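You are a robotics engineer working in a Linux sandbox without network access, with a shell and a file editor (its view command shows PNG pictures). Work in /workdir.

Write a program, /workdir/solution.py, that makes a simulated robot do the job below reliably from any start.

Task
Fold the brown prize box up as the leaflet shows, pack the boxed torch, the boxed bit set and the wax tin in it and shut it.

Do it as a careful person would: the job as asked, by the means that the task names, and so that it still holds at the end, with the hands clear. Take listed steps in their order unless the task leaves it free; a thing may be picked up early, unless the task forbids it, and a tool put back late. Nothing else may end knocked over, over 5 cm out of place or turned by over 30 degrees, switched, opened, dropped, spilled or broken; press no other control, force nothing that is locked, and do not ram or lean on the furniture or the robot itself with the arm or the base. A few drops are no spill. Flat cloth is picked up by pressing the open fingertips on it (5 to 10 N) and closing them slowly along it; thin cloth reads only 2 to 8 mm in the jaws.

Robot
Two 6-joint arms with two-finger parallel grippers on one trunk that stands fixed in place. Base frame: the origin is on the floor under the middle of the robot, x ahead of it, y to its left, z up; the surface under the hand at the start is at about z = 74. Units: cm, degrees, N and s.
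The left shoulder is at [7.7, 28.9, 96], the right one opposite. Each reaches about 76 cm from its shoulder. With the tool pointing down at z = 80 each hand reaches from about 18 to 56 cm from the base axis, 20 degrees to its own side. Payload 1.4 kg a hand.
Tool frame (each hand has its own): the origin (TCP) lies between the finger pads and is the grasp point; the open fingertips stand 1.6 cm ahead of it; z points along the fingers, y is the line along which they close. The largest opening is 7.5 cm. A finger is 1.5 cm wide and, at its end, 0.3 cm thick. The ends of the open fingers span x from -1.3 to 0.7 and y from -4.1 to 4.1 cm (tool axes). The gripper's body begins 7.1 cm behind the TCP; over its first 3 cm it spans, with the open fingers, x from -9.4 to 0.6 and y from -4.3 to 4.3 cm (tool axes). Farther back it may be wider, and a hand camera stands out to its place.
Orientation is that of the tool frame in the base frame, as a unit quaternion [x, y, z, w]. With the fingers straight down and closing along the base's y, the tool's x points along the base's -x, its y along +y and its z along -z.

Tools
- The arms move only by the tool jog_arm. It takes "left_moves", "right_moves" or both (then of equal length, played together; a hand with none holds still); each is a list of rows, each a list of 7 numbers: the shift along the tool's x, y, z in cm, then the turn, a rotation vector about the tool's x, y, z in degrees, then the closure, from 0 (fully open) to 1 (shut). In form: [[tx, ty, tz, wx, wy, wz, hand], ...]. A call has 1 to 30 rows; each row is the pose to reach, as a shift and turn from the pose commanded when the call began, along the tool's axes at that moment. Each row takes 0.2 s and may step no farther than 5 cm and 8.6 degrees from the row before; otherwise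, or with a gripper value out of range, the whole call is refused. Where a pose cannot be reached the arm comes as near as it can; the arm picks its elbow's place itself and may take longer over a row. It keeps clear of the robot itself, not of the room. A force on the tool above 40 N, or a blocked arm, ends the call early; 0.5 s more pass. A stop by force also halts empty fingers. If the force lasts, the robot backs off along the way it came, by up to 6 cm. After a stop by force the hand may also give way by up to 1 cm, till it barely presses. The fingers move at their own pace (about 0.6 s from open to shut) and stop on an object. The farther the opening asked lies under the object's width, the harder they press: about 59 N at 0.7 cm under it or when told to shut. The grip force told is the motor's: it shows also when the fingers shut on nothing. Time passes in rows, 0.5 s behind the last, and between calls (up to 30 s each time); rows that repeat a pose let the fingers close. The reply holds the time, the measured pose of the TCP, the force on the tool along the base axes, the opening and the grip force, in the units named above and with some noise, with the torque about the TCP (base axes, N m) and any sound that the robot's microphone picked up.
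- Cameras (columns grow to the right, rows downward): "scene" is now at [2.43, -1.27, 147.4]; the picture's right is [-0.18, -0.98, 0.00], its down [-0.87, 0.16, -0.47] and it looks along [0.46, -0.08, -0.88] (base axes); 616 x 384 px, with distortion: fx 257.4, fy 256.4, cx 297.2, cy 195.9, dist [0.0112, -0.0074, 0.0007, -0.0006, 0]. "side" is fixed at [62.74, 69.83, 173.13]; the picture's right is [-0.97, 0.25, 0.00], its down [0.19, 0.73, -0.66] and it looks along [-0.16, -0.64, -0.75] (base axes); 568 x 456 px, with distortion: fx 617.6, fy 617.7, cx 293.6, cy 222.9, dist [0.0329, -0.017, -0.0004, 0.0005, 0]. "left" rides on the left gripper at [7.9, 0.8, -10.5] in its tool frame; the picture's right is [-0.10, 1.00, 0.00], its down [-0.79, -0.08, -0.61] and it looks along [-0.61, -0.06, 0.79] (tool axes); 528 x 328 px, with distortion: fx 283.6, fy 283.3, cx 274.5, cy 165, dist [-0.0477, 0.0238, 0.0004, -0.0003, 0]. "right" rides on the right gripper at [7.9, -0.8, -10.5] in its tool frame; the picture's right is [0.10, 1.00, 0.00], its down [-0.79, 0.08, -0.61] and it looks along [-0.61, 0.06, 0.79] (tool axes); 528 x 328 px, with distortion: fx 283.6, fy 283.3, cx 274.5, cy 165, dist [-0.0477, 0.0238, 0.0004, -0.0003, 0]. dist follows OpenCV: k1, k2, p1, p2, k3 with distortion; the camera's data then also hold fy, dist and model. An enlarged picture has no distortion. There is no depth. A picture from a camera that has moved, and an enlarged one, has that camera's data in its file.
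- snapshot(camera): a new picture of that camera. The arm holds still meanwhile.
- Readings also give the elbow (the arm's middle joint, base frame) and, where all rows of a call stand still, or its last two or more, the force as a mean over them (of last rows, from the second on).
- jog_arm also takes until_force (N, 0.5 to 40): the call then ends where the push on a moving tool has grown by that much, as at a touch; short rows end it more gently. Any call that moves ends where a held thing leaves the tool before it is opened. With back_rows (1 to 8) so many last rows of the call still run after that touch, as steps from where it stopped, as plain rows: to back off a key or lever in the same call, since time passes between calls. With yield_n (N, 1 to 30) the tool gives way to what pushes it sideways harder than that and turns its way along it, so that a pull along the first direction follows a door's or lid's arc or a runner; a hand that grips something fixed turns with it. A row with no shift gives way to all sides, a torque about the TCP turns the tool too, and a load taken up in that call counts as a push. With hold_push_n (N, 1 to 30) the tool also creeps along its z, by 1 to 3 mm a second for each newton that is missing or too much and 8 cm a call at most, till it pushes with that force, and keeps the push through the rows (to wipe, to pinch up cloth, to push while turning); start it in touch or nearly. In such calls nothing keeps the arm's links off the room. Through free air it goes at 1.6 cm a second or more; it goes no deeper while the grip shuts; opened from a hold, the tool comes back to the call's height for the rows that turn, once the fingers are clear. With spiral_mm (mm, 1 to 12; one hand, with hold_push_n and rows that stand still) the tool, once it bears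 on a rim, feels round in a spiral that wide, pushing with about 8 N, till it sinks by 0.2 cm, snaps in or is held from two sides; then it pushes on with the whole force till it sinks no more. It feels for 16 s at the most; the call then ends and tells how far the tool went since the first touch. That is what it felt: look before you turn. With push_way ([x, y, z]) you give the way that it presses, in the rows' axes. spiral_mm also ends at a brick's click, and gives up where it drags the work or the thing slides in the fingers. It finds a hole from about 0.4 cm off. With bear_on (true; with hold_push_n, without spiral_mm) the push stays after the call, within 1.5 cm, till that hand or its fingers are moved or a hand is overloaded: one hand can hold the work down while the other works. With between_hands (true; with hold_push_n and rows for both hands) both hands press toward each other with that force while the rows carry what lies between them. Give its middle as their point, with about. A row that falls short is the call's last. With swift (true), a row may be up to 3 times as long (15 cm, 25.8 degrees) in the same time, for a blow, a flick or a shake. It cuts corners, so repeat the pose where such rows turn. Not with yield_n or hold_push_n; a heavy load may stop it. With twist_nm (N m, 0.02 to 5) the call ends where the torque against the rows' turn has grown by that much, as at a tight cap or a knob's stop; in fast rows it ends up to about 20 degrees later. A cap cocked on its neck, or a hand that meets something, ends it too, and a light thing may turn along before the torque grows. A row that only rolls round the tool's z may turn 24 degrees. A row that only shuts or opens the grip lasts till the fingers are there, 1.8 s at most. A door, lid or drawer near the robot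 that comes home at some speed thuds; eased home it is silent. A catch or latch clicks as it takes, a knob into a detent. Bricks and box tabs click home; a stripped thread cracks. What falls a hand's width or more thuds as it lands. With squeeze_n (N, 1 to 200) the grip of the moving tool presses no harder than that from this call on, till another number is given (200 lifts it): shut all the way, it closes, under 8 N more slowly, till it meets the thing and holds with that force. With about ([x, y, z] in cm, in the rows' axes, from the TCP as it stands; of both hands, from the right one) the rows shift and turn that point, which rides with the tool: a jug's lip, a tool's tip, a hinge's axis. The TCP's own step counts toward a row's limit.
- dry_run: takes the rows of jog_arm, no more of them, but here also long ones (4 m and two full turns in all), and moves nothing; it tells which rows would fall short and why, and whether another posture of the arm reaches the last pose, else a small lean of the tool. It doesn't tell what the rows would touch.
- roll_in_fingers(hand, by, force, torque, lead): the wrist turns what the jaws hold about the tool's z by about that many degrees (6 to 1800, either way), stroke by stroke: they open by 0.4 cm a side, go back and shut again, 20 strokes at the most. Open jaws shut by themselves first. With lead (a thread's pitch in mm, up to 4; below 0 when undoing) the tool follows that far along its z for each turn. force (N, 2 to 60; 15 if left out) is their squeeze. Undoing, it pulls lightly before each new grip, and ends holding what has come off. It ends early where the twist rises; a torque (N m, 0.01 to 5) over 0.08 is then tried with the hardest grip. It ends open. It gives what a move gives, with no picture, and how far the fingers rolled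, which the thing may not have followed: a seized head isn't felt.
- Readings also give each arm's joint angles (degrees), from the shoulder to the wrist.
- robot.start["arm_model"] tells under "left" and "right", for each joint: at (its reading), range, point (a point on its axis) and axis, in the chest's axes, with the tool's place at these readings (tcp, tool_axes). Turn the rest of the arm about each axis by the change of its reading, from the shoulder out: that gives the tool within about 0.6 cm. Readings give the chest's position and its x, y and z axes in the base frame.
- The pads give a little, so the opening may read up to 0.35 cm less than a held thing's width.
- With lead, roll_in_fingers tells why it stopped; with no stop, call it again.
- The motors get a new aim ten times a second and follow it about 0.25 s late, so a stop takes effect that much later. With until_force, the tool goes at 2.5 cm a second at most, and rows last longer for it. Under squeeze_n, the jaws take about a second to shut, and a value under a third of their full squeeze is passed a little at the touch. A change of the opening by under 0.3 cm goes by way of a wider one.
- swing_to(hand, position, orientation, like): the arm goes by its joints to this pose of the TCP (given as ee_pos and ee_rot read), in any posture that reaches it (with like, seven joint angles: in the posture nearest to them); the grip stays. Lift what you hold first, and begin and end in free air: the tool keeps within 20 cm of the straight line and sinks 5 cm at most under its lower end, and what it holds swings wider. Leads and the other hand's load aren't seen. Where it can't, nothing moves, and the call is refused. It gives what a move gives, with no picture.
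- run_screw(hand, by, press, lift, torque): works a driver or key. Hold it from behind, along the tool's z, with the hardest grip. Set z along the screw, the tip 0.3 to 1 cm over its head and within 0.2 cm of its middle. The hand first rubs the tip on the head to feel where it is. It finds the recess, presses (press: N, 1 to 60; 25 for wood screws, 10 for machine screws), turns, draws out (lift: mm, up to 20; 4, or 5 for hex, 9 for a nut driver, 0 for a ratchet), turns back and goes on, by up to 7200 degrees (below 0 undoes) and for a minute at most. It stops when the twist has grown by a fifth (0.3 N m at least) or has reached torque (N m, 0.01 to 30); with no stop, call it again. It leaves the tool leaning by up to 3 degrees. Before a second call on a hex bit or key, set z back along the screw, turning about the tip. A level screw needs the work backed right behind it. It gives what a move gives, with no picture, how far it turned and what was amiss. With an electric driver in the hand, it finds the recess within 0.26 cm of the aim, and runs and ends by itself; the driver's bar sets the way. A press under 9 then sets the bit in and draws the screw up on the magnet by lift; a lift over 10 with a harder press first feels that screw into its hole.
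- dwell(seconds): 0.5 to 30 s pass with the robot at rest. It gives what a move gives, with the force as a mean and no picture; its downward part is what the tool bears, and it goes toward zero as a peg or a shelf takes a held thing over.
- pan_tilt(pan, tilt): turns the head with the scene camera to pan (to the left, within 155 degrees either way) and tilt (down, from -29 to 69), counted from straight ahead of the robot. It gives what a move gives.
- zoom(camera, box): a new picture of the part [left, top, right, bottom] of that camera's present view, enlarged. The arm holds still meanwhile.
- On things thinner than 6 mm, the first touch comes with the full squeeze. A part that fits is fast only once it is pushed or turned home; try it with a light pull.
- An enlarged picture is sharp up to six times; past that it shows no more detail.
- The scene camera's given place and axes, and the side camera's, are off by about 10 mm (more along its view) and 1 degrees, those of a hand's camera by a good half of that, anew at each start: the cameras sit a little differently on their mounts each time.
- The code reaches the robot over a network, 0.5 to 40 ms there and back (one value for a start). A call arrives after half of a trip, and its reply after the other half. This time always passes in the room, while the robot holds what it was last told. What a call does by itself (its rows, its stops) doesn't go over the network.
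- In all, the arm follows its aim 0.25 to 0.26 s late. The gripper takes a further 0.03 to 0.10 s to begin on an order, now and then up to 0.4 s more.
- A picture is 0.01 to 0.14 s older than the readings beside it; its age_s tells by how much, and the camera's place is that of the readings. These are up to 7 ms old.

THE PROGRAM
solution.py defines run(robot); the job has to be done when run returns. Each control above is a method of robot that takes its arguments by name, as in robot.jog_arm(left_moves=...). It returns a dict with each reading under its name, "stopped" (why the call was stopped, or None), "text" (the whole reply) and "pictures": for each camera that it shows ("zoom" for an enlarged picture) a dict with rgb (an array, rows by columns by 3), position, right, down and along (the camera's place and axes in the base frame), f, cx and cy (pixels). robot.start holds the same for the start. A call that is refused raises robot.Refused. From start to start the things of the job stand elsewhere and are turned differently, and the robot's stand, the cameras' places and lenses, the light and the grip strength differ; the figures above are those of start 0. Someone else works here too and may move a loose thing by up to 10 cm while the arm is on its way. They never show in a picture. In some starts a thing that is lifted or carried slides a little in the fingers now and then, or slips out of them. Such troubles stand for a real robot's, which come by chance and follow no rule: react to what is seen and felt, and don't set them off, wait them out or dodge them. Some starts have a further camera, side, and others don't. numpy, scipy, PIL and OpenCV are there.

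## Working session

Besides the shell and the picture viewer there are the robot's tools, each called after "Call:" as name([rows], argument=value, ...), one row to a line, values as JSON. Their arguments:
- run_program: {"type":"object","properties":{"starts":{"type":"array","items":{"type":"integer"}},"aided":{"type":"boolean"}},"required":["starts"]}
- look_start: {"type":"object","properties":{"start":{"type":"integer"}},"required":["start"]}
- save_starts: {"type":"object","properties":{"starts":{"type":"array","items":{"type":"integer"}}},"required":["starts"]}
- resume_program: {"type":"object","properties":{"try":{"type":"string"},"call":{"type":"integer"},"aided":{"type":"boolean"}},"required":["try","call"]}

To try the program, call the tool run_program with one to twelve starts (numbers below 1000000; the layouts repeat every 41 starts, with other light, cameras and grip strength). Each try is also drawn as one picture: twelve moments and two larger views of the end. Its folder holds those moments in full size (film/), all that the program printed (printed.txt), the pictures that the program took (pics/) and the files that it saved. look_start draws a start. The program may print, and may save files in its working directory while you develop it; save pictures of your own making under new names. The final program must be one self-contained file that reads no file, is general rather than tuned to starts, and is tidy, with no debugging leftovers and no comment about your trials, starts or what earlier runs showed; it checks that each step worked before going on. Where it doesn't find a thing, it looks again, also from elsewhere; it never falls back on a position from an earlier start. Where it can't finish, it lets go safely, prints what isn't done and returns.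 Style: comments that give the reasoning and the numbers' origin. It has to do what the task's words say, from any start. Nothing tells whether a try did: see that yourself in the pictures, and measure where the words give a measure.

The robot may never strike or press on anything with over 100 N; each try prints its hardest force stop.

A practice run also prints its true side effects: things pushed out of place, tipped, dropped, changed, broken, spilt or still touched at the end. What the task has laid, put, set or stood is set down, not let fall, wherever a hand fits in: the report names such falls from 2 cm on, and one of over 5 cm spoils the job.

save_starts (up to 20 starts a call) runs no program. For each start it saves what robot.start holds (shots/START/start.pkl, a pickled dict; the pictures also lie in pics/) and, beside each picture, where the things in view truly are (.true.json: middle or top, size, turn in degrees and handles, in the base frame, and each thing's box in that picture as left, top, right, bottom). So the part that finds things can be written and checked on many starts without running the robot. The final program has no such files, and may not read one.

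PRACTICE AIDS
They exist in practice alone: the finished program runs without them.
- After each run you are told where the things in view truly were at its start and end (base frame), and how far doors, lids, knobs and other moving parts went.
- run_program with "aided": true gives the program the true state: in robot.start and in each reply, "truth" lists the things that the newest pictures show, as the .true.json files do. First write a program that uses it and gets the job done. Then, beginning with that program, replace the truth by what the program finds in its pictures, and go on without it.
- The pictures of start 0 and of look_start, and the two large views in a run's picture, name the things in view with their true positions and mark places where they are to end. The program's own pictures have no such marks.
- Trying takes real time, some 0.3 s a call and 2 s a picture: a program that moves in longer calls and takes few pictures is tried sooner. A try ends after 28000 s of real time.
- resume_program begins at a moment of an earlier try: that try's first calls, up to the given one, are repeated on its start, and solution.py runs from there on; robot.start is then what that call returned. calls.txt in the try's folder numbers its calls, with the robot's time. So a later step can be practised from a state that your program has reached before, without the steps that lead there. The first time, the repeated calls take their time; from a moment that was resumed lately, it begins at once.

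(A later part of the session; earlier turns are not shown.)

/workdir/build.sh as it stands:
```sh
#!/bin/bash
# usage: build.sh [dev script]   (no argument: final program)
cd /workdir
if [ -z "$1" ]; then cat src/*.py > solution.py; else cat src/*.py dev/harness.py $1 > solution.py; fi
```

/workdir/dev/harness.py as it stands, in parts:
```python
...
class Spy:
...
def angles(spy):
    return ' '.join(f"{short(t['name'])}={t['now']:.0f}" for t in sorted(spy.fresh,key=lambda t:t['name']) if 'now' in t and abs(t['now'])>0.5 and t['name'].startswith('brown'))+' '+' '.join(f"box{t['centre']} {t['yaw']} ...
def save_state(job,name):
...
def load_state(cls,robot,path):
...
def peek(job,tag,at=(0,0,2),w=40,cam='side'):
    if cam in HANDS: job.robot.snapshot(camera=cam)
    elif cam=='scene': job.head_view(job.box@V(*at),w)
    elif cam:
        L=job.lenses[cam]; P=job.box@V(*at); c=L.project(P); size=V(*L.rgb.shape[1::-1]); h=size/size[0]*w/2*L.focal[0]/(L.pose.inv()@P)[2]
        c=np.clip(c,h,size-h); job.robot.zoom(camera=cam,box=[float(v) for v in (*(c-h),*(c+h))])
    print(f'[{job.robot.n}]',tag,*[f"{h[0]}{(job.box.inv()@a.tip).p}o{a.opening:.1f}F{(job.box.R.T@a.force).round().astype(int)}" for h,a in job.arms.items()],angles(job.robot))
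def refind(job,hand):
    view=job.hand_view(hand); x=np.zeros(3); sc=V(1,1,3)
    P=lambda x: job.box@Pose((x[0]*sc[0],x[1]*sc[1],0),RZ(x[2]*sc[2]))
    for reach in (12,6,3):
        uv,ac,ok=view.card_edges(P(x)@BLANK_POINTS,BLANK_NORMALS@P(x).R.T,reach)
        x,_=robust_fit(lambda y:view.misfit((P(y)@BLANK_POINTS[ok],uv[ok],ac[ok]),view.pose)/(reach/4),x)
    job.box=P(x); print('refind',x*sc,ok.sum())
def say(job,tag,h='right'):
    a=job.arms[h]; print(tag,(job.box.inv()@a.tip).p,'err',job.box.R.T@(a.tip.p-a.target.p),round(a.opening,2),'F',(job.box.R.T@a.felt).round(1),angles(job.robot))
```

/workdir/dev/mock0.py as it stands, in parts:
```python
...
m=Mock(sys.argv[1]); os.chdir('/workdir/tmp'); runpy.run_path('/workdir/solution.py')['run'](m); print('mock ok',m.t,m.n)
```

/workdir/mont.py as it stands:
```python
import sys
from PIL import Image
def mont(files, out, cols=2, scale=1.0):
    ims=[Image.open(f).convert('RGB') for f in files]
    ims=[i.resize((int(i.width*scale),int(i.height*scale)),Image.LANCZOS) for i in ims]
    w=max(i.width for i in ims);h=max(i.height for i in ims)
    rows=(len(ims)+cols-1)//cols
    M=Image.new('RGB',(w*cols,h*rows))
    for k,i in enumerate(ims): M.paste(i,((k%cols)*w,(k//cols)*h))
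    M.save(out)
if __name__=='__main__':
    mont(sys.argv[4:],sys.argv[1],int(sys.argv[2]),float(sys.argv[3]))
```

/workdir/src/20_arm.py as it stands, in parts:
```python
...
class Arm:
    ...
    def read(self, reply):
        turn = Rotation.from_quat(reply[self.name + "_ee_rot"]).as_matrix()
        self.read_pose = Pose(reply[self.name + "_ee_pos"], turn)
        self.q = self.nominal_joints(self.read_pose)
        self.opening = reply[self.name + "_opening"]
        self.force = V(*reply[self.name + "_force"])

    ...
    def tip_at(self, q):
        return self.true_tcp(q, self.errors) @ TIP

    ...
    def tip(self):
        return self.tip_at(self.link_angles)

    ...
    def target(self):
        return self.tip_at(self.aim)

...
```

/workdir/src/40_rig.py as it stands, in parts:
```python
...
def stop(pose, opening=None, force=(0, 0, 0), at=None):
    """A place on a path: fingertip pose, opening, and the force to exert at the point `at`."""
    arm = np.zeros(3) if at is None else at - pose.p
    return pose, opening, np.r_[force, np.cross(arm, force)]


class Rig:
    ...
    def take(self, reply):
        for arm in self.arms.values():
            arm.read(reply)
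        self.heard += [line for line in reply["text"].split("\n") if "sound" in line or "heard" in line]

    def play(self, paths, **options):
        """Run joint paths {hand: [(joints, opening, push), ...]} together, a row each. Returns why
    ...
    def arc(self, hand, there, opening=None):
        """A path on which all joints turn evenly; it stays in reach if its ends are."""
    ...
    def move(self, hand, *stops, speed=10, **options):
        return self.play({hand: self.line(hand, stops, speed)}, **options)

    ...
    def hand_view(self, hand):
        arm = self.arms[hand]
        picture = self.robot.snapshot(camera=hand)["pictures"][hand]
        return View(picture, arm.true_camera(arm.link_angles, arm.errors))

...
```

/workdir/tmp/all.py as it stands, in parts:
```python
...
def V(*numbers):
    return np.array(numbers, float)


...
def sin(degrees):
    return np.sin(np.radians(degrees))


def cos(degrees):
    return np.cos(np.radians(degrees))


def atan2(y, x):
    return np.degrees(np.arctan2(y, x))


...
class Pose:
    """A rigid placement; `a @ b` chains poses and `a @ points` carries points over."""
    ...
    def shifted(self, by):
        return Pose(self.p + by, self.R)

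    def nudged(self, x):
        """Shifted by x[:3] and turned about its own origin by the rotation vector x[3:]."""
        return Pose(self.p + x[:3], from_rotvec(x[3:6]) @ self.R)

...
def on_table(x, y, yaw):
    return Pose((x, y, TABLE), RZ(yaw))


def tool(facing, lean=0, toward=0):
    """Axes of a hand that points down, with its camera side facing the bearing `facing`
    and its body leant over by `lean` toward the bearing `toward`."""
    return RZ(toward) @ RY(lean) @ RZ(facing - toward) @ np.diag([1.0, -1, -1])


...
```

Call:
resume_program(try="runs/010_start16", call=58, aided=true)

```text
start 16: the program ran to its end; ended at 155 s after 22 calls; force stops 0; side effects: none; picture: runs/016_start16/film.png
truly, at the start (base frame, cm): brown prize box middle [40.1, -11.9, 74.1], turned -177.0 degrees; boxed torch middle [54.6, 19.0, 75.3], turned -179.0 degrees; brown prize box inside top [40.1, -12.1, 74.3], turned -177.0 degrees; boxed bit set middle [30.2, 15.0, 75.0], turned -155.0 degrees; wax tin middle [40.4, 21.6, 75.0], turned 174.0 degrees; brown prize box right side middle [29.4, -12.4, 74.1], turned to 0.0 degrees (shut 90.0, open 0.0); brown prize box right front ear middle [29.0, -2.5, 74.1], turned to -0.0 degrees (shut 90.0, open 0.0); brown prize box right back ear middle [29.8, -22.0, 74.1], turned to 0.0 degrees (shut 90.0, open 0.0); brown prize box front wall middle [39.7, -2.2, 74.1], turned to -0.0 degrees (shut 90.0, open 0.0); steel ball middle [37.3, 32.0, 75.9], turned -90.0 degrees; brown prize box wall top middle [39.5, 0.2, 74.1], turned to 0.0 degrees (shut 90.0, open 0.0); brown prize box inner wall middle [39.4, 2.5, 74.1], turned to 0.0 degrees (shut 90.0, open 0.0); steel ball middle [37.3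, 36.0, 75.9], turned -90.0 degrees; brown prize box back wall middle [40.5, -21.6, 74.1], turned to -0.0 degrees (shut 90.0, open 0.0); teal cell middle [41.5, 33.8, 75.7], turned -90.0 degrees; thumb nut middle [30.2, 39.5, 74.6], turned -90.0 degrees
truly, at the end (base frame, cm): brown prize box middle [39.0, -11.8, 74.1], turned -176.0 degrees; boxed torch middle [54.6, 19.0, 75.3], turned -179.0 degrees; brown prize box inside top [39.0, -12.0, 74.3], turned -176.0 degrees; boxed bit set middle [30.2, 15.0, 75.0], turned -155.0 degrees; wax tin middle [40.4, 21.6, 75.0], turned 174.0 degrees; brown prize box right side middle [28.3, -12.5, 74.2], turned to 0.4 degrees (shut 90.0, open 0.0); brown prize box right back ear middle [29.0, -22.1, 74.2], turned to 0.3 degrees (shut 90.0, open 0.0); brown prize box right front ear middle [27.6, -2.6, 74.2], turned to 0.0 degrees (shut 90.0, open 0.0); brown prize box front wall middle [38.3, -2.1, 74.2], turned to 0.0 degrees (shut 90.0, open 0.0); brown prize box back wall middle [39.6, -21.5, 74.2], turned to 0.0 degrees (shut 90.0, open 0.0); brown prize box wall top middle [38.2, 0.3, 74.2], turned to -0.0 degrees (shut 90.0, open 0.0); brown prize box inner wall middle [38.0, 2.6, 74.2], turned to -0.0 degrees (shut 90.0, open 0.0); brown prize box left side middle [49.7, -11.1, 74.2], turned to 0.0 degrees (shut 90.0, open 0.0); brown prize box right lid wing middle [30.5, -31.6, 74.2], turned to 0.1 degrees (shut 90.0, open 0.0); brown prize box lid middle [40.2, -30.7, 74.2], turned to -0.0 degrees (shut 90.0, open 0.0); brown prize box left back ear middle [50.3, -20.7, 74.2], turned to 0.0 degrees (shut 90.0, open 0.0)
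truly, parts that move: brown prize box right side turns from 90 (shut) to 0 (open) degrees: 0 at the start, 0 to 6.3 on the way, 0.4 at the end; brown prize box right front ear turns from 90 (shut) to 0 (open) degrees: -0 at the start, -0 to -0 on the way, 0 at the end; brown prize box right back ear turns from 90 (shut) to 0 (open) degrees: 0 at the start, 0 to 0.3 on the way, 0.3 at the end; brown prize box front wall turns from 90 (shut) to 0 (open) degrees: -0 at the start, -0 to 0.1 on the way, 0 at the end; brown prize box wall top turns from 90 (shut) to 0 (open) degrees: 0 at the start, 0 to 0 on the way, -0 at the end; brown prize box inner wall turns from 90 (shut) to 0 (open) degrees: 0 at the start, 0 to 0 on the way, -0 at the end; brown prize box back wall turns from 90 (shut) to 0 (open) degrees: -0 at the start, -0 to 0.1 on the way, 0 at the end; brown prize box right lid wing turns from 90 (shut) to 0 (open) degrees: 0 at the start, 0 to 0.1 on the way, 0.1 at the end
refind [ 0.07  0.07 -0.23] 105
hover [-9.42 -0.05  0.9 ] err [-0.12 -0.05  0.05] 7.5 F [ 0.1  0.1 -3.3]  box[40.1, -11.9, 74.1] -177.0 0
down [-9.53 -0.01  0.06] err [-0.24 -0.01 -0.09] 7.5 F [-0.4 -0.1 -6. ]  box[40.1, -11.9, 74.1] -177.0 0
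close [-9.47 -0.05  0.08] err [-0.17 -0.05 -0.07] 6.85 F [-0.1  0.  -3.9]  box[40.0, -11.9, 74.1] -177.0 0
press [-9.63 -0.04 -0.1 ] err [-0.33 -0.05 -0.28] 6.85 F [ -2.6  -0.4 -19. ] RS=1 box[40.0, -11.9, 74.1] -177.0 0
squeeze [-9.65 -0.02 -0.08] err [-0.36 -0.02 -0.26] 6.66 F [ -2.6  -0.4 -19. ] RS=1 box[40.0, -11.9, 74.1] -177.0 0
a3 [-9.66 -0.04  0.03] err [-0.37 -0.04 -0.25] 6.66 F [ -2.4  -0.7 -20.5] RS=4 box[40.0, -11.9, 74.1] -177.0 0
a6 [-9.64 -0.04  0.1 ] err [-0.35 -0.04 -0.29] 6.64 F [ -2.6  -0.7 -19.4] RS=6 box[40.0, -11.9, 74.1] -177.0 0
a16 [-8.57  0.21  0.25] err [ 0.64  0.2  -0.48] 3.38 F [ -3.2   0.2 -16.8]  box[39.4, -11.8, 74.1] -177.0 0
a30 [-7.98  0.27  0.26] err [ 1.05  0.27 -0.93] 1.54 F [ -2.9   0.5 -13.1]  box[39.0, -11.7, 74.1] -176.0 0
a45 [-7.6   0.36  0.09] err [ 1.1   0.36 -1.51] 0.05 F [ -1.6   0.7 -10.5]  box[38.6, -11.6, 74.1] -176.0 0
rel [-9.04 -0.14  6.9 ] err [-0.04 -0.14 -0.1 ] 7.5 F [-0.   0.5  2.1]  box[39.0, -11.8, 74.1] -176.0 0
[79] 10s l[-16.51  53.08  25.18]o7.5F[1 1 2] r[-9.04 -0.14  6.9 ]o7.5F[ 8  4 -2]  box[39.0, -11.8, 74.1] -176.0 0
== checkpoint a call 80 t 154.8
```

```bash
cd /workdir && python - <<'E'
import glob,numpy as np
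from PIL import Image
f=sorted(glob.glob('runs/016_start16/pics/*.png'))[-5:-2]
Image.fromarray(np.hstack([(255*(np.array(Image.open(x))/200).clip(0,1)**0.5).astype(np.uint8) for x in f])).save('tmp/m.png')
E
```

```text
(no output)
```

View /workdir/tmp/m.png

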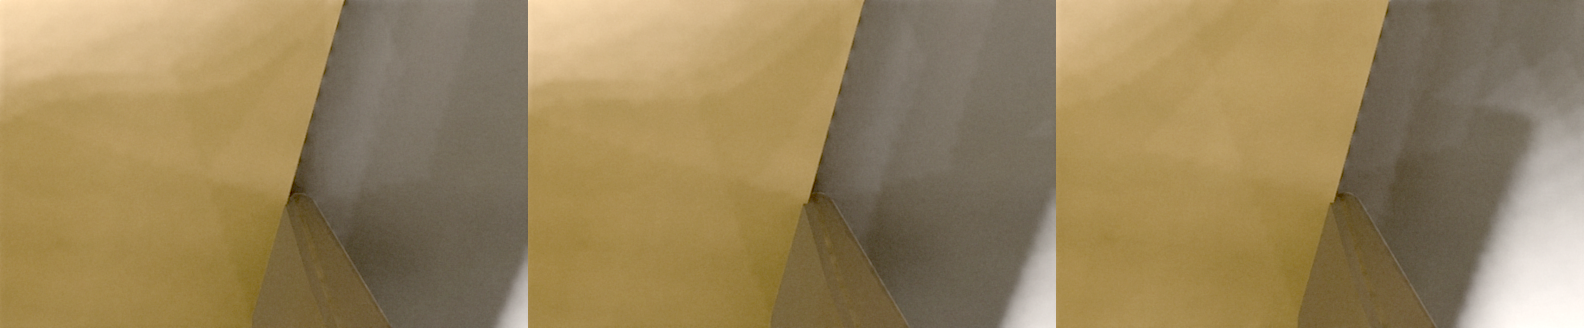

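```bash
cd /workdir && cat > dev/x.py <<'E'
def run(robot):
    robot=Spy(robot); job=load_state(Survey,robot,'/workdir/runs/010_start16/ck_cal.pkl')
    for a in job.arms.values(): a.push=np.zeros(6)
    a=job.arms['right']; a.errors[8]+=0.15
    B=lambda x,y,z,*a: job.box@Pose((x,y,z),tool(*a))
    job.play({'left':job.arc('left',job.arms['left'].tip_at(V(40,-25,115,70,0,0)))})
    y=0
    def P(a,b,dz=0,F=0,shut=False):
        a,b=V(*a),V(*b); m=(a+b)/2; lean=atan2(a[1]-b[1],a[0]-b[0])
        return stop(B(m[0],y,m[1]+dz,-90,lean,180),0 if shut else np.linalg.norm(a-b),V(0,0,-F),job.box@V(a[0],y,0))
    def s(t): print(f"{t}:{robot.truth['brown prize box right side']['now']:.1f}/{a.opening:.2f}/{np.degrees(np.arcsin(a.tip.R[2,1])):.1f}",end=' ')
    for F,S,seq in ((18,10,(3,3,3,3,5,7,9,12,15)),(18,10,(15,)),(28,20,(3,6,9,12,15)),(10,5,(3,6,9,12,15)),(18,18,(3,6,9,12,15))):
        job.play({'right':job.arc('right',*P((-5.6,0.3),(-13.0,0.0),5)[:2])}); refind(job,'right')
        job.move('right',P((-5.6,0.3),(-13.0,0.0),0.7))
        job.move('right',P((-5.6,0.3),(-13.0,0.0)),P((-5.6,0.3),(-13.0,0.0),0,3),P((-5.9,0.3),(-12.7,0.0),0,3),P((-5.9,0.3),(-12.7,0.0),0,F),speed=2)
        a.asked_opening=0
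        job.move('right',*[P((-5.9,0.3),(-12.7,0.0),0,F,True)]*2,squeeze_n=S); s((F,S))
        def arcp(t): return P((-5.9,0.3),(-8.66-4.04*cos(t),4.04*sin(t)),0,F,True)
        last=0
        for t in seq:
            job.move('right',*[arcp(b) for b in np.linspace(last,t,3)[1:]],speed=4); last=t; s(t)
            if a.opening<6: break
        print()
        a.asked_opening=7.5
        job.move('right',stop(a.target,7.5),B(-9,0,3,-90))
E
./build.sh dev/x.py && python dev/mock0.py 16 | tail -1
```

```text
mock ok 48.300000000000004 36
```

Call:
resume_program(try="runs/010_start16", call=58, aided=true)

```text
start 16: the program ran to its end; ended at 211 s after 55 calls; force stops 0; side effects: none; picture: runs/017_start16/film.png
truly, at the start (base frame, cm): brown prize box middle [40.1, -11.9, 74.1], turned -177.0 degrees; boxed torch middle [54.6, 19.0, 75.3], turned -179.0 degrees; brown prize box inside top [40.1, -12.1, 74.3], turned -177.0 degrees; boxed bit set middle [30.2, 15.0, 75.0], turned -155.0 degrees; wax tin middle [40.4, 21.6, 75.0], turned 174.0 degrees; brown prize box right side middle [29.4, -12.4, 74.1], turned to 0.0 degrees (shut 90.0, open 0.0); brown prize box right front ear middle [29.0, -2.5, 74.1], turned to -0.0 degrees (shut 90.0, open 0.0); brown prize box right back ear middle [29.8, -22.0, 74.1], turned to 0.0 degrees (shut 90.0, open 0.0); brown prize box front wall middle [39.7, -2.2, 74.1], turned to -0.0 degrees (shut 90.0, open 0.0); steel ball middle [37.3, 32.0, 75.9], turned -90.0 degrees; brown prize box wall top middle [39.5, 0.2, 74.1], turned to 0.0 degrees (shut 90.0, open 0.0); brown prize box inner wall middle [39.4, 2.5, 74.1], turned to 0.0 degrees (shut 90.0, open 0.0); steel ball middle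 [37.3, 36.0, 75.9], turned -90.0 degrees; brown prize box back wall middle [40.5, -21.6, 74.1], turned to -0.0 degrees (shut 90.0, open 0.0); teal cell middle [41.5, 33.8, 75.7], turned -90.0 degrees; thumb nut middle [30.2, 39.5, 74.6], turned -90.0 degrees
truly, at the end (base frame, cm): brown prize box middle [39.5, -11.9, 74.1], turned -177.0 degrees; boxed torch middle [54.6, 19.0, 75.3], turned -179.0 degrees; brown prize box inside top [39.5, -12.1, 74.3], turned -177.0 degrees; boxed bit set middle [30.2, 15.0, 75.0], turned -155.0 degrees; wax tin middle [40.4, 21.6, 75.0], turned 174.0 degrees; brown prize box right side middle [28.8, -12.5, 74.2], turned to 0.1 degrees (shut 90.0, open 0.0); brown prize box right back ear middle [29.3, -22.2, 74.2], turned to 0.1 degrees (shut 90.0, open 0.0); brown prize box right front ear middle [28.2, -2.6, 74.2], turned to 0.0 degrees (shut 90.0, open 0.0); brown prize box front wall middle [38.9, -2.2, 74.2], turned to 0.0 degrees (shut 90.0, open 0.0); brown prize box back wall middle [40.0, -21.6, 74.2], turned to 0.0 degrees (shut 90.0, open 0.0); brown prize box wall top middle [38.8, 0.2, 74.2], turned to -0.0 degrees (shut 90.0, open 0.0); brown prize box inner wall middle [38.7, 2.5, 74.2], turned to -0.0 degrees (shut 90.0, open 0.0); brown prize box right lid wing middle [30.8, -31.6, 74.2], turned to 0.0 degrees (shut 90.0, open 0.0); brown prize box left side middle [50.2, -11.4, 74.2], turned to 0.0 degrees (shut 90.0, open 0.0); brown prize box lid middle [40.5, -30.8, 74.2], turned to -0.0 degrees (shut 90.0, open 0.0); brown prize box left back ear middle [50.7, -21.0, 74.2], turned to 0.1 degrees (shut 90.0, open 0.0)
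truly, parts that move: brown prize box right side turns from 90 (shut) to 0 (open) degrees: 0 at the start, 0 to 14.9 on the way, 0.1 at the end; brown prize box right front ear turns from 90 (shut) to 0 (open) degrees: -0 at the start, -0 to -0 on the way, 0 at the end; brown prize box right back ear turns from 90 (shut) to 0 (open) degrees: 0 at the start, 0 to 0.1 on the way, 0.1 at the end; brown prize box front wall turns from 90 (shut) to 0 (open) degrees: -0 at the start, -0 to 0.1 on the way, 0 at the end; brown prize box wall top turns from 90 (shut) to 0 (open) degrees: 0 at the start, 0 to 0 on the way, -0 at the end; brown prize box inner wall turns from 90 (shut) to 0 (open) degrees: 0 at the start, 0 to 0 on the way, -0 at the end; brown prize box back wall turns from 90 (shut) to 0 (open) degrees: -0 at the start, -0 to 0.1 on the way, 0 at the end; brown prize box right lid wing turns from 90 (shut) to 0 (open) degrees: 0 at the start, 0 to 0 on the way, 0 at the end
refind [ 0.07  0.09 -0.26] 100
(18, 10):0.3/6.48/-1.8 3:3.0/6.46/-0.2 3:3.0/6.46/-0.2 3:3.0/6.46/-0.2 3:3.0/6.46/-0.2 5:4.9/6.46/1.0 7:7.1/6.45/2.2 9:8.2/6.43/3.1 12:11.1/6.42/4.8 15:14.3/6.40/6.7 
refind [-0.01 -0.02 -0.18] 99
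(18, 10):0.0/6.66/-1.8 15:13.3/6.59/6.1 
refind [-0.09  0.02  0.07] 98
(28, 20):0.1/6.75/-1.3 3:3.1/6.74/0.2 6:6.0/6.72/1.9 9:8.8/6.70/3.5 12:11.9/6.69/5.2 15:14.6/6.66/6.8 
refind [-0.16 -0.01  0.14] 101
(10, 5):0.4/6.53/-2.0 3:3.4/6.53/-0.1 6:6.0/6.51/1.4 9:8.6/6.50/3.1 12:0.1/4.88/4.9 
refind [-0.34  0.04  0.53] 104
(18, 18):0.1/6.43/-1.8 3:3.8/6.26/0.4 6:6.3/6.22/1.9 9:9.9/6.16/4.1 12:12.3/6.08/5.8 15:14.9/6.02/7.5
```

```bash
cd /workdir && cat > dev/x.py <<'E'
def run(robot):
    robot=Spy(robot); job=load_state(Survey,robot,'/workdir/runs/010_start16/ck_cal.pkl')
    for a in job.arms.values(): a.push=np.zeros(6)
    a=job.arms['right']; a.errors[8]+=0.15
    B=lambda x,y,z,*a: job.box@Pose((x,y,z),tool(*a))
    job.play({'left':job.arc('left',job.arms['left'].tip_at(V(40,-25,115,70,0,0)))})
    y=0
    def P(a,b,dz=0,F=0,shut=False,h=0):
        a,b=V(*a),V(*b); d=np.linalg.norm(a-b); lean=atan2(a[1]-b[1],a[0]-b[0])+np.degrees(np.arcsin(h/d)); w=np.sqrt(d*d-h*h); m=a-w/2*V(cos(lean),sin(lean))
        return stop(B(m[0],y,m[1]+dz,-90,lean,180),0 if shut else w,V(0,0,-F),job.box@V(a[0],y,0))
    now=lambda: robot.truth['brown prize box right side']['now']
    def s(t): print(f"{t}:{now():.1f}/{a.opening:.2f}/{np.degrees(np.arcsin(a.tip.R[2,1])):.1f}/{(job.box.R.T@a.felt)[0]:.1f}",end=' ')
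    F,S=22,15
    for seq in ((15,25,35,45,55),(45,60,75),(75,90),(90,100)):
        job.play({'right':job.arc('right',*P((-5.6,0.3),(-13.0,0.0),6)[:2])}); job.hand_view('right'); t0=now(); h=4.04*sin(t0); e=-8.66-4.04*cos(t0)
        job.move('right',P((-6,0.3),(e-0.4,0.0),0.7))
        job.move('right',P((-6,0.3),(e-0.4,0.0)),P((-6,0.3),(e-0.4,0.0),0,3),P((-6.3,0.3),(e,0.0),0,3),P((-6.3,0.3),(e,0.0),0,F),speed=2)
        a.asked_opening=0
        job.move('right',*[P((-6.3,0.3),(e,0.0),0,F,True)]*2,squeeze_n=S); s('sq')
        def arcp(t): return P((-6.3,0.3),(-8.66-4.04*cos(t),4.04*sin(t)),0,F,True,h)
        last=t0
        for t in seq:
            job.move('right',*[arcp(b) for b in np.linspace(last,t,3)[1:]],speed=4); last=t; s(t)
        peek(job,'',at=(-8,0,2),w=25)
        a.asked_opening=7.5
        job.move('right',(a.target,7.5,a.push/4),(a.target,7.5,a.push/4)); s('open')
        job.move('right',a.target.shifted(V(0,0,0.5)),B(-9,0,7,-90)); s('rel'); job.take(robot.dwell(seconds=10)); s('10s'); print()
        save_state(job,f'a{seq[-1]}')
E
./build.sh dev/x.py && python dev/mock0.py 16 2>&1| tail -1
```

```text
<run_path>.Trouble: a pose is out of reach
```

Call:
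resume_program(try="runs/010_start16", call=58, aided=true)

```text
start 16: the program ran to its end; ended at 243 s after 53 calls; force stops 0; side effects: none; picture: runs/018_start16/film.png
truly, at the start (base frame, cm): brown prize box middle [40.1, -11.9, 74.1], turned -177.0 degrees; boxed torch middle [54.6, 19.0, 75.3], turned -179.0 degrees; brown prize box inside top [40.1, -12.1, 74.3], turned -177.0 degrees; boxed bit set middle [30.2, 15.0, 75.0], turned -155.0 degrees; wax tin middle [40.4, 21.6, 75.0], turned 174.0 degrees; brown prize box right side middle [29.4, -12.4, 74.1], turned to 0.0 degrees (shut 90.0, open 0.0); brown prize box right front ear middle [29.0, -2.5, 74.1], turned to -0.0 degrees (shut 90.0, open 0.0); brown prize box right back ear middle [29.8, -22.0, 74.1], turned to 0.0 degrees (shut 90.0, open 0.0); brown prize box front wall middle [39.7, -2.2, 74.1], turned to -0.0 degrees (shut 90.0, open 0.0); steel ball middle [37.3, 32.0, 75.9], turned -90.0 degrees; brown prize box wall top middle [39.5, 0.2, 74.1], turned to 0.0 degrees (shut 90.0, open 0.0); brown prize box inner wall middle [39.4, 2.5, 74.1], turned to 0.0 degrees (shut 90.0, open 0.0); steel ball middle [37.3, 36.0, 75.9], turned -90.0 degrees; brown prize box back wall middle [40.5, -21.6, 74.1], turned to -0.0 degrees (shut 90.0, open 0.0); teal cell middle [41.5, 33.8, 75.7], turned -90.0 degrees; thumb nut middle [30.2, 39.5, 74.6], turned -90.0 degrees
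truly, at the end (base frame, cm): brown prize box middle [41.7, -11.9, 74.2], turned 179.0 degrees; boxed torch middle [54.6, 19.0, 75.3], turned -179.0 degrees; brown prize box inside top [41.7, -12.1, 74.3], turned 179.0 degrees; boxed bit set middle [30.2, 15.0, 75.0], turned -155.0 degrees; wax tin middle [40.4, 21.6, 75.0], turned 174.0 degrees; brown prize box right side middle [32.1, -11.8, 76.0], turned to 62.7 degrees (shut 90.0, open 0.0); brown prize box right back ear middle [32.0, -21.4, 76.0], turned to 0.1 degrees (shut 90.0, open 0.0); brown prize box right front ear middle [32.3, -1.9, 76.0], turned to 0.0 degrees (shut 90.0, open 0.0); brown prize box back wall middle [41.5, -21.7, 74.2], turned to -0.0 degrees (shut 90.0, open 0.0); brown prize box front wall middle [41.9, -2.2, 74.2], turned to 0.2 degrees (shut 90.0, open 0.0); brown prize box wall top middle [41.9, 0.2, 74.2], turned to -0.0 degrees (shut 90.0, open 0.0); brown prize box inner wall middle [42.0, 2.5, 74.2], turned to 0.0 degrees (shut 90.0, open 0.0); brown prize box right lid wing middle [31.6, -31.0, 74.2], turned to 0.1 degrees (shut 90.0, open 0.0); brown prize box lid middle [41.4, -30.9, 74.2], turned to 0.0 degrees (shut 90.0, open 0.0); brown prize box left side middle [52.4, -12.1, 74.2], turned to 0.3 degrees (shut 90.0, open 0.0); brown prize box left back ear middle [52.2, -21.8, 74.2], turned to 0.2 degrees (shut 90.0, open 0.0)
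truly, parts that move: brown prize box right side turns from 90 (shut) to 0 (open) degrees: 0 at the start, 0 to 119.9 on the way, 62.7 at the end; brown prize box right front ear turns from 90 (shut) to 0 (open) degrees: -0 at the start, -0 to -0 on the way, 0 at the end; brown prize box right back ear turns from 90 (shut) to 0 (open) degrees: 0 at the start, 0 to 0.1 on the way, 0.1 at the end; brown prize box front wall turns from 90 (shut) to 0 (open) degrees: -0 at the start, -0 to 0.7 on the way, 0.2 at the end; brown prize box wall top turns from 90 (shut) to 0 (open) degrees: 0 at the start, 0 to 0 on the way, -0 at the end; brown prize box inner wall turns from 90 (shut) to 0 (open) degrees: 0 at the start, 0 to 0 on the way, 0 at the end; brown prize box back wall turns from 90 (shut) to 0 (open) degrees: -0 at the start, -0 to 0.2 on the way, -0 at the end; brown prize box right lid wing turns from 90 (shut) to 0 (open) degrees: 0 at the start, 0 to 0.2 on the way, 0.1 at the end
sq:0.1/6.30/-1.8/-2.5 15:15.4/6.22/7.5/-3.0 25:25.0/6.11/13.5/-2.6 35:12.1/4.69/20.5/-2.0 45:12.1/2.86/25.8/-1.4 55:12.1/0.00/30.4/-1.0 [70]  l[-16.2   53.2   25.17]o7.5F[1 0 2] r[-7.64  0.21 -0.  ]o0.0F[ 2  0 15] RS=12 box[39.4, -11.7, 74.1] -177.0 0
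open:12.1/7.44/37.9/2.0 rel:12.1/7.50/-0.0/0.2 10s:12.1/7.50/-0.0/0.3 
== checkpoint a55 call 74 t 152.6
sq:12.1/6.43/-1.7/-2.7 45:44.7/5.68/18.1/-2.2 60:53.4/4.67/28.1/-0.7 75:50.9/3.68/38.4/1.5 [83]  l[-16.23  53.22  25.15]o7.5F[1 1 1] r[-9.07  0.08  1.16]o3.7F[ 0  1 18] FW=1 RS=51 box[41.0, -11.7, 74.1] -179.0 0
open:24.1/7.42/42.1/3.4 rel:24.1/7.49/0.2/0.3 10s:24.1/7.49/0.1/0.3 
== checkpoint a75 call 87 t 183.5
sq:23.9/4.75/-2.5/-2.5 75:58.6/3.62/28.1/-0.1 90:66.3/3.41/37.2/1.9 [95]  l[-16.24  53.23  25.12]o7.5F[1 0 1] r[-8.82 -0.05  1.01]o3.4F[-9 -2 22] RS=66 box[41.1, -11.8, 74.1] -179.0 0
open:31.0/7.42/41.8/2.6 rel:31.0/7.49/0.1/0.3 10s:31.0/7.49/0.3/0.4 
== checkpoint a90 call 99 t 212.9
sq:80.8/0.46/-6.0/-4.0 90:115.5/0.27/27.8/-0.4 100:119.9/0.29/33.0/0.7 [107]  l[-16.25  53.25  25.11]o7.5F[1 1 0] r[-7.45  0.03  0.02]o0.3F[-10  -3  20] RS=120 box[41.0, -11.8, 74.1] 180.0 0
open:62.7/7.39/40.8/2.3 rel:62.7/7.46/-0.1/0.1 10s:62.7/7.46/-0.1/0.1 
== checkpoint a100 call 111 t 243.2
```

```bash
cd /workdir && cat > dev/x.py <<'E'
def run(robot):
    robot=Spy(robot); job=load_state(Survey,robot,'/workdir/runs/018_start16/ck_a90.pkl')
    a=job.arms['right']; job.box=job.box.nudged(V(1.3,0.1,0,0,0,-2.5))
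    B=lambda x,y,z,*a: job.box@Pose((x,y,z),tool(*a))
    now=lambda: robot.truth['brown prize box right side']['now']
    def s(t): print(f"{t}:{now():.1f}/{a.opening:.2f}/{(job.box.R.T@a.felt)[0]:.1f}",end=' ')
    job.move('right',stop(B(-9.5,0,4,-90),7),stop(B(-9.5,0,0.3,-90),7,V(0,0,-10)),speed=5)
    job.move('right',stop(B(-8.66,0,0.3,-90),0,V(0,0,-10)),speed=3); s('shut'); print(angles(robot))
    for wait in (0,0,0,30):
        job.move('right',stop(B(-8.66,0,0.3,-90),0,V(0,0,-10)),speed=5)
        if wait: robot.dwell(seconds=wait)
        s(f'hold{wait}')
        job.move('right',stop(B(-8.66,0,0.5,-90),7.5)); s('open'); print()
    job.move('right',B(-9,-3,6,-90),stop(B(-13,-4,6,-150,10,180),0))
    L=lambda z,F=0: stop(B(4,3,z,125,30,125),0,V(0,0,-F))
    job.play({'left':job.arc('left',*L(9)[:2])}); job.move('left',L(0.5),L(0.4,15),speed=5); say(job,'hold','left')
    save_state(job,'h')
    R=lambda t,r=3.0: B(-8.66-r*cos(t)-0.6*sin(t),-4,0.15+r*sin(t)-0.3*cos(t),-150,10,-150)
    job.move('right',B(-13,-4,2.3,-150,10,180))
    for t in (50,70,90,110,130,150,165,178,150,130,110,90,70):
        job.move('right',R(t),speed=3); s(t)
        if t==178: peek(job,'',at=(-8,0,2),w=25)
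    print(angles(robot))
E
./build.sh dev/x.py && python dev/mock0.py 16 2>&1| tail -1
```

```text
mock ok 40.999999999999986 30
```

Call:
resume_program(try="runs/018_start16", call=99, aided=true)

```text
start 16: the program ran to its end; ended at 288 s after 31 calls; force stops 0; side effects: prize is still touched; prize right side is still touched; picture: runs/019_start16/film.png
truly, at the start (base frame, cm): brown prize box middle [40.1, -11.9, 74.1], turned -177.0 degrees; boxed torch middle [54.6, 19.0, 75.3], turned -179.0 degrees; brown prize box inside top [40.1, -12.1, 74.3], turned -177.0 degrees; boxed bit set middle [30.2, 15.0, 75.0], turned -155.0 degrees; wax tin middle [40.4, 21.6, 75.0], turned 174.0 degrees; brown prize box right side middle [29.4, -12.4, 74.1], turned to 0.0 degrees (shut 90.0, open 0.0); brown prize box right front ear middle [29.0, -2.5, 74.1], turned to -0.0 degrees (shut 90.0, open 0.0); brown prize box right back ear middle [29.8, -22.0, 74.1], turned to 0.0 degrees (shut 90.0, open 0.0); brown prize box front wall middle [39.7, -2.2, 74.1], turned to -0.0 degrees (shut 90.0, open 0.0); steel ball middle [37.3, 32.0, 75.9], turned -90.0 degrees; brown prize box wall top middle [39.5, 0.2, 74.1], turned to 0.0 degrees (shut 90.0, open 0.0); brown prize box inner wall middle [39.4, 2.5, 74.1], turned to 0.0 degrees (shut 90.0, open 0.0); steel ball middle [37.3, 36.0, 75.9], turned -90.0 degrees; brown prize box back wall middle [40.5, -21.6, 74.1], turned to -0.0 degrees (shut 90.0, open 0.0); teal cell middle [41.5, 33.8, 75.7], turned -90.0 degrees; thumb nut middle [30.2, 39.5, 74.6], turned -90.0 degrees
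truly, at the end (base frame, cm): brown prize box middle [43.4, -11.9, 74.1], turned 179.0 degrees; boxed torch middle [54.6, 19.0, 75.3], turned -179.0 degrees; brown prize box inside top [43.4, -12.1, 74.3], turned 179.0 degrees; boxed bit set middle [30.2, 15.0, 75.0], turned -155.0 degrees; wax tin middle [40.4, 21.6, 75.0], turned 174.0 degrees; brown prize box right side middle [33.1, -11.8, 75.4], turned to 37.1 degrees (shut 90.0, open 0.0); brown prize box front wall middle [43.5, -2.2, 74.2], turned to 0.2 degrees (shut 90.0, open 0.0); brown prize box right back ear middle [33.0, -21.5, 75.4], turned to 0.0 degrees (shut 90.0, open 0.0); brown prize box wall top middle [43.5, 0.2, 74.2], turned to -0.0 degrees (shut 90.0, open 0.0); brown prize box left side middle [54.1, -12.0, 74.2], turned to 0.4 degrees (shut 90.0, open 0.0); brown prize box inner wall middle [43.5, 2.5, 74.2], turned to -0.0 degrees (shut 90.0, open 0.0); brown prize box left front ear middle [54.2, -2.2, 74.2], turned to 0.3 degrees (shut 90.0, open 0.0); brown prize box right front ear middle [33.2, -1.9, 75.4], turned to 0.0 degrees (shut 90.0, open 0.0); brown prize box back wall middle [43.3, -21.7, 74.1], turned to 0.1 degrees (shut 90.0, open 0.0); brown prize box right lid wing middle [33.4, -31.0, 74.2], turned to 0.2 degrees (shut 90.0, open 0.0); brown prize box left back ear middle [54.0, -21.7, 74.2], turned to 0.3 degrees (shut 90.0, open 0.0)
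truly, parts that move: brown prize box right side turns from 90 (shut) to 0 (open) degrees: 0 at the start, 0 to 85.9 on the way, 37.1 at the end; brown prize box right front ear turns from 90 (shut) to 0 (open) degrees: -0 at the start, -0 to -0 on the way, 0 at the end; brown prize box right back ear turns from 90 (shut) to 0 (open) degrees: 0 at the start, 0 to 0.1 on the way, 0 at the end; brown prize box front wall turns from 90 (shut) to 0 (open) degrees: -0 at the start, -0 to 0.7 on the way, 0.2 at the end; brown prize box wall top turns from 90 (shut) to 0 (open) degrees: 0 at the start, 0 to 0 on the way, -0 at the end; brown prize box inner wall turns from 90 (shut) to 0 (open) degrees: 0 at the start, 0 to 0 on the way, -0 at the end; brown prize box back wall turns from 90 (shut) to 0 (open) degrees: -0 at the start, -0 to 0.2 on the way, 0.1 at the end; brown prize box right lid wing turns from 90 (shut) to 0 (open) degrees: 0 at the start, 0 to 0.2 on the way, 0.2 at the end
shut:35.0/3.66/1.2 RS=35 box[42.1, -11.8, 74.1] 180.0 0
hold0:36.2/3.30/1.3 open:31.4/7.50/1.0 
hold0:31.4/5.38/-0.2 open:31.5/7.47/-0.3 
hold0:31.4/5.38/-0.1 open:31.5/7.46/-0.3 
hold30:85.9/5.38/-0.1 open:49.6/7.49/0.2 
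hold [ 3.41  3.17 -0.1 ] err [-0.59  0.17 -0.5 ] 0.0 F [  0.8  -1.1 -17.7] RS=50 box[43.3, -11.9, 74.1] 179.0 0
== checkpoint h call 115 t 274.9
50:49.6/0.02/0.2 70:49.6/0.02/-0.5 90:51.3/0.02/0.2 110:53.8/0.02/1.7 130:50.4/0.00/3.9 150:34.4/0.00/5.7   >>[123] right hand out of reach, approached as far as the arm can: row 2 (row 2: the arm would meet the other arm; short by 0.5 cm and 0.0 degrees)
165:27.5/0.00/0.0   >>[124] right hand out of reach, approached as far as the arm can: row 1 (row 1: the arm would meet the other arm; short by 1.1 cm and 2.0 degrees)
178:27.5/0.00/0.0 [125]  l[ 3.41  3.14 -0.1 ]o0.0F[ 2 -3 16] r[-10.99  -4.38   1.59]o0.0F[-11   1   6] RS=28 box[43.4, -11.9, 74.1] 179.0 0
  >>[126] right hand out of reach, approached as far as the arm can: row 1 (row 1: the arm would meet the other arm; short by 1.4 cm and 3.0 degrees)
150:27.5/0.00/0.0   >>[127] right hand out of reach, approached as far as the arm can: row 1 (row 1: the arm would meet the other arm; short by 1.5 cm and 3.0 degrees)
130:27.6/0.00/0.0   >>[128] right hand out of reach, approached as far as the arm can: row 1 (row 1: the arm would meet the other arm; short by 0.8 cm and 3.0 degrees)
110:27.6/0.00/0.0   >>[129] right hand out of reach, approached as far as the arm can: row 1 (row 1: the arm would meet the other arm; short by 0.8 cm and 3.0 degrees)
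90:27.6/0.00/0.0 70:37.1/0.00/-0.8 RS=37 box[43.4, -11.9, 74.1] 179.0 0
```

```bash
cd /workdir && python mont.py tmp/m.png 3 0.8 $(ls runs/018_start16/pics/*zoom.png | tail -2) $(ls runs/019_start16/pics/*.png | tail -1)
```

```text
(no output)
```

View /workdir/tmp/m.png

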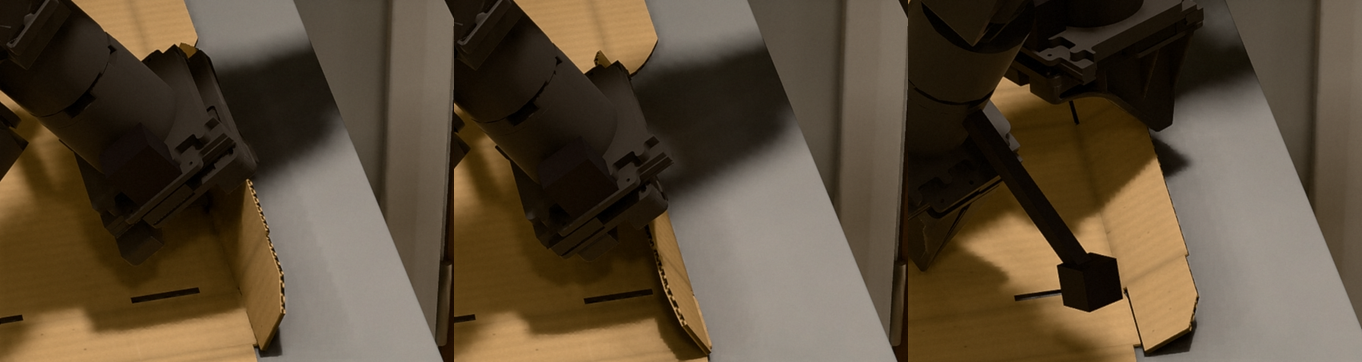

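```bash
cd /workdir && cat >> dev/harness.py <<'E'
def true_box(job):
    t=job.robot.truth['brown prize box']; return on_table(*t['centre'][:2],t['yaw']-180)
def now(job,n): return job.robot.truth['brown prize box '+n]['now']
E
cat > dev/x.py <<'E'
def run(robot):
    robot=Spy(robot); job=load_state(Survey,robot,'/workdir/runs/018_start16/ck_a90.pkl')
    a=job.arms['right']
    def track(): job.box=true_box(job).nudged(V(-1.0,-0.2,0,0,0,1))
    B=lambda x,y,z,*a: job.box@Pose((x,y,z),tool(*a))
    def s(t): print(f"{t}:{now(job,'right side'):.1f}/{a.opening:.1f}",end=' ')
    def P(a,b,dz=0,F=0):
        a,b=V(*a),V(*b); m=(a+b)/2; lean=atan2(a[1]-b[1],a[0]-b[0])
        return stop(B(m[0]-8.66,0,m[1]+dz,-90,lean,180),np.linalg.norm(a-b),V(0,0,-F),job.box@V(a[0]-8.66,0,0))
    def R(t,dz=0,F=8,r=2.2): return P((4.6,0.3),(-r*cos(t)-0.15*sin(t),0.15+r*sin(t)-0.15*cos(t)),dz,F)
    track()
    job.move('right',stop(B(-9.5,0,4,-90),7),stop(B(-9.5,0,0.3,-90),7,V(0,0,-10)),speed=5,squeeze_n=200)
    for wait in (0,0,0,5,30,30):
        job.move('right',*[stop(B(-8.66,0,0.3,-90),0,V(0,0,-10))]*2,speed=5)
        if wait: job.take(robot.dwell(seconds=wait))
        s(f'hold{wait}'); track()
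        job.move('right',stop(B(-8.66,0,0.6,-90),7.5)); s('open'); print(); track()
    for t,wait in ((110,0),(110,30),(130,0),(150,0),(175,0),(175,30)):
        job.move('right',B(-8.66,0,6,-90),R(75,5,0),R(75,0.5,0),R(75),speed=8)
        job.move('right',*[R(b) for b in np.linspace(75,t,10)],speed=3)
        if wait: job.take(robot.dwell(seconds=wait))
        s((t,wait))
        if t==175 and wait: peek(job,'',at=(-8,0,2),w=25)
        job.move('right',*[R(b) for b in np.linspace(t,75,6)],R(75,0.3,0),R(75,5,0),speed=5); s('rel'); print(angles(robot)); track()
    save_state(job,'h')
E
./build.sh dev/x.py && python dev/mock0.py 16 2>&1| tail -1
```

```text
mock ok 75.5 37
```

Call:
resume_program(try="runs/018_start16", call=99, aided=true)

```text
start 16: the program ran to its end; ended at 421 s after 38 calls; force stops 0; side effects: none; picture: runs/020_start16/film.png
truly, at the start (base frame, cm): brown prize box middle [40.1, -11.9, 74.1], turned -177.0 degrees; boxed torch middle [54.6, 19.0, 75.3], turned -179.0 degrees; brown prize box inside top [40.1, -12.1, 74.3], turned -177.0 degrees; boxed bit set middle [30.2, 15.0, 75.0], turned -155.0 degrees; wax tin middle [40.4, 21.6, 75.0], turned 174.0 degrees; brown prize box right side middle [29.4, -12.4, 74.1], turned to 0.0 degrees (shut 90.0, open 0.0); brown prize box right front ear middle [29.0, -2.5, 74.1], turned to -0.0 degrees (shut 90.0, open 0.0); brown prize box right back ear middle [29.8, -22.0, 74.1], turned to 0.0 degrees (shut 90.0, open 0.0); brown prize box front wall middle [39.7, -2.2, 74.1], turned to -0.0 degrees (shut 90.0, open 0.0); steel ball middle [37.3, 32.0, 75.9], turned -90.0 degrees; brown prize box wall top middle [39.5, 0.2, 74.1], turned to 0.0 degrees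 (shut 90.0, open 0.0); brown prize box inner wall middle [39.4, 2.5, 74.1], turned to 0.0 degrees (shut 90.0, open 0.0); steel ball middle [37.3, 36.0, 75.9], turned -90.0 degrees; brown prize box back wall middle [40.5, -21.6, 74.1], turned to -0.0 degrees (shut 90.0, open 0.0); teal cell middle [41.5, 33.8, 75.7], turned -90.0 degrees; thumb nut middle [30.2, 39.5, 74.6], turned -90.0 degrees
truly, at the end (base frame, cm): brown prize box middle [44.4, -12.1, 74.1], turned 177.0 degrees; boxed torch middle [54.6, 19.0, 75.3], turned -179.0 degrees; brown prize box inside top [44.4, -12.3, 74.3], turned 177.0 degrees; boxed bit set middle [30.2, 15.0, 75.0], turned -155.0 degrees; wax tin middle [40.4, 21.6, 75.0], turned 174.0 degrees; brown prize box right side middle [34.5, -11.6, 75.8], turned to 51.9 degrees (shut 90.0, open 0.0); brown prize box right back ear middle [34.0, -21.2, 75.8], turned to 0.0 degrees (shut 90.0, open 0.0); brown prize box right front ear middle [35.0, -1.7, 75.8], turned to -0.0 degrees (shut 90.0, open 0.0); brown prize box back wall middle [43.9, -21.8, 74.2], turned to 0.0 degrees (shut 90.0, open 0.0); brown prize box front wall middle [44.9, -2.4, 74.2], turned to 0.1 degrees (shut 90.0, open 0.0); brown prize box wall top middle [45.1, 0.0, 74.2], turned to -0.1 degrees (shut 90.0, open 0.0); brown prize box inner wall middle [45.2, 2.4, 74.2], turned to -0.0 degrees (shut 90.0, open 0.0); brown prize box left side middle [55.1, -12.7, 74.2], turned to 0.1 degrees (shut 90.0, open 0.0); brown prize box left back ear middle [54.6, -22.3, 74.2], turned to 0.3 degrees (shut 90.0, open 0.0); brown prize box left front ear middle [55.6, -2.8, 74.2], turned to 0.3 degrees (shut 90.0, open 0.0); brown prize box right lid wing middle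 [33.7, -30.8, 74.2], turned to 0.3 degrees (shut 90.0, open 0.0)
truly, parts that move: brown prize box right side turns from 90 (shut) to 0 (open) degrees: 0 at the start, 0 to 90.2 on the way, 51.9 at the end; brown prize box right front ear turns from 90 (shut) to 0 (open) degrees: -0 at the start, -0 to -0 on the way, -0 at the end; brown prize box right back ear turns from 90 (shut) to 0 (open) degrees: 0 at the start, 0 to 0.1 on the way, 0 at the end; brown prize box front wall turns from 90 (shut) to 0 (open) degrees: -0 at the start, -0 to 0.6 on the way, 0.1 at the end; brown prize box wall top turns from 90 (shut) to 0 (open) degrees: 0 at the start, -0.1 to 0 on the way, -0.1 at the end; brown prize box inner wall turns from 90 (shut) to 0 (open) degrees: 0 at the start, 0 to 0 on the way, -0 at the end; brown prize box back wall turns from 90 (shut) to 0 (open) degrees: -0 at the start, -0 to 0.1 on the way, 0 at the end; brown prize box right lid wing turns from 90 (shut) to 0 (open) degrees: 0.1 at the start, 0.1 to 0.3 on the way, 0.3 at the end
hold0:86.8/0.3 open:42.4/7.5 
hold0:88.2/0.3 open:44.5/7.5 
hold0:88.7/0.3 open:46.1/7.5 
hold5:89.9/0.2 open:51.5/7.5 
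hold30:89.9/0.2 open:52.1/7.5 
hold30:90.2/0.2 open:52.2/7.5 
(110, 0):52.2/4.5 rel:52.2/5.7 RS=52 box[46.1, -12.5, 74.1] 175.0 0
(110, 30):52.1/4.4 rel:52.1/5.6 RS=52 box[45.8, -12.4, 74.1] 175.0 0
(130, 0):52.1/3.7 rel:52.1/5.7 RS=52 box[45.5, -12.3, 74.2] 176.0 0
(150, 0):52.0/2.9 rel:52.0/5.7 RS=52 box[45.1, -12.2, 74.2] 176.0 0
(175, 0):52.0/2.4 rel:52.0/5.6 RS=52 box[44.7, -12.2, 74.1] 177.0 0
(175, 30):51.9/2.4 [135]  l[-26.4   51.45  25.11]o7.5F[1 0 0] r[-5.75  0.08  0.25]o2.4F[2 1 6] RS=52 box[44.3, -12.1, 74.1] 177.0 0
rel:51.9/5.7 RS=52 box[44.4, -12.1, 74.1] 177.0 0
== checkpoint h call 137 t 420.9
```

```bash
cd /workdir && python - <<'E'
s=open('dev/x.py').read()
s=s.replace("for wait in (0,0,0,5,30,30)","for wait in (8,)")
s=s.replace("((110,0),(110,30),(130,0),(150,0),(175,0),(175,30))","((110,15),(130,15),(150,0),(150,15),(175,0),(175,15))")
s=s.replace("job.move('right',B(-8.66,0,6,-90),R(75,5,0),R(75,0.5,0),R(75),speed=8)","O=lambda dz,F=0:P((4.4,0.3),(-3,1.0),dz,F); job.move('right',O(5),O(0.5),O(0,8),speed=8)")
s=s.replace("R(75,0.3,0),R(75,5,0)","O(0,8),O(0.3),O(5)")
open('dev/x.py','w').write(s)
E
./build.sh dev/x.py && python dev/mock0.py 16 2>&1| tail -1
```

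```text
mock ok 60.9 27
```

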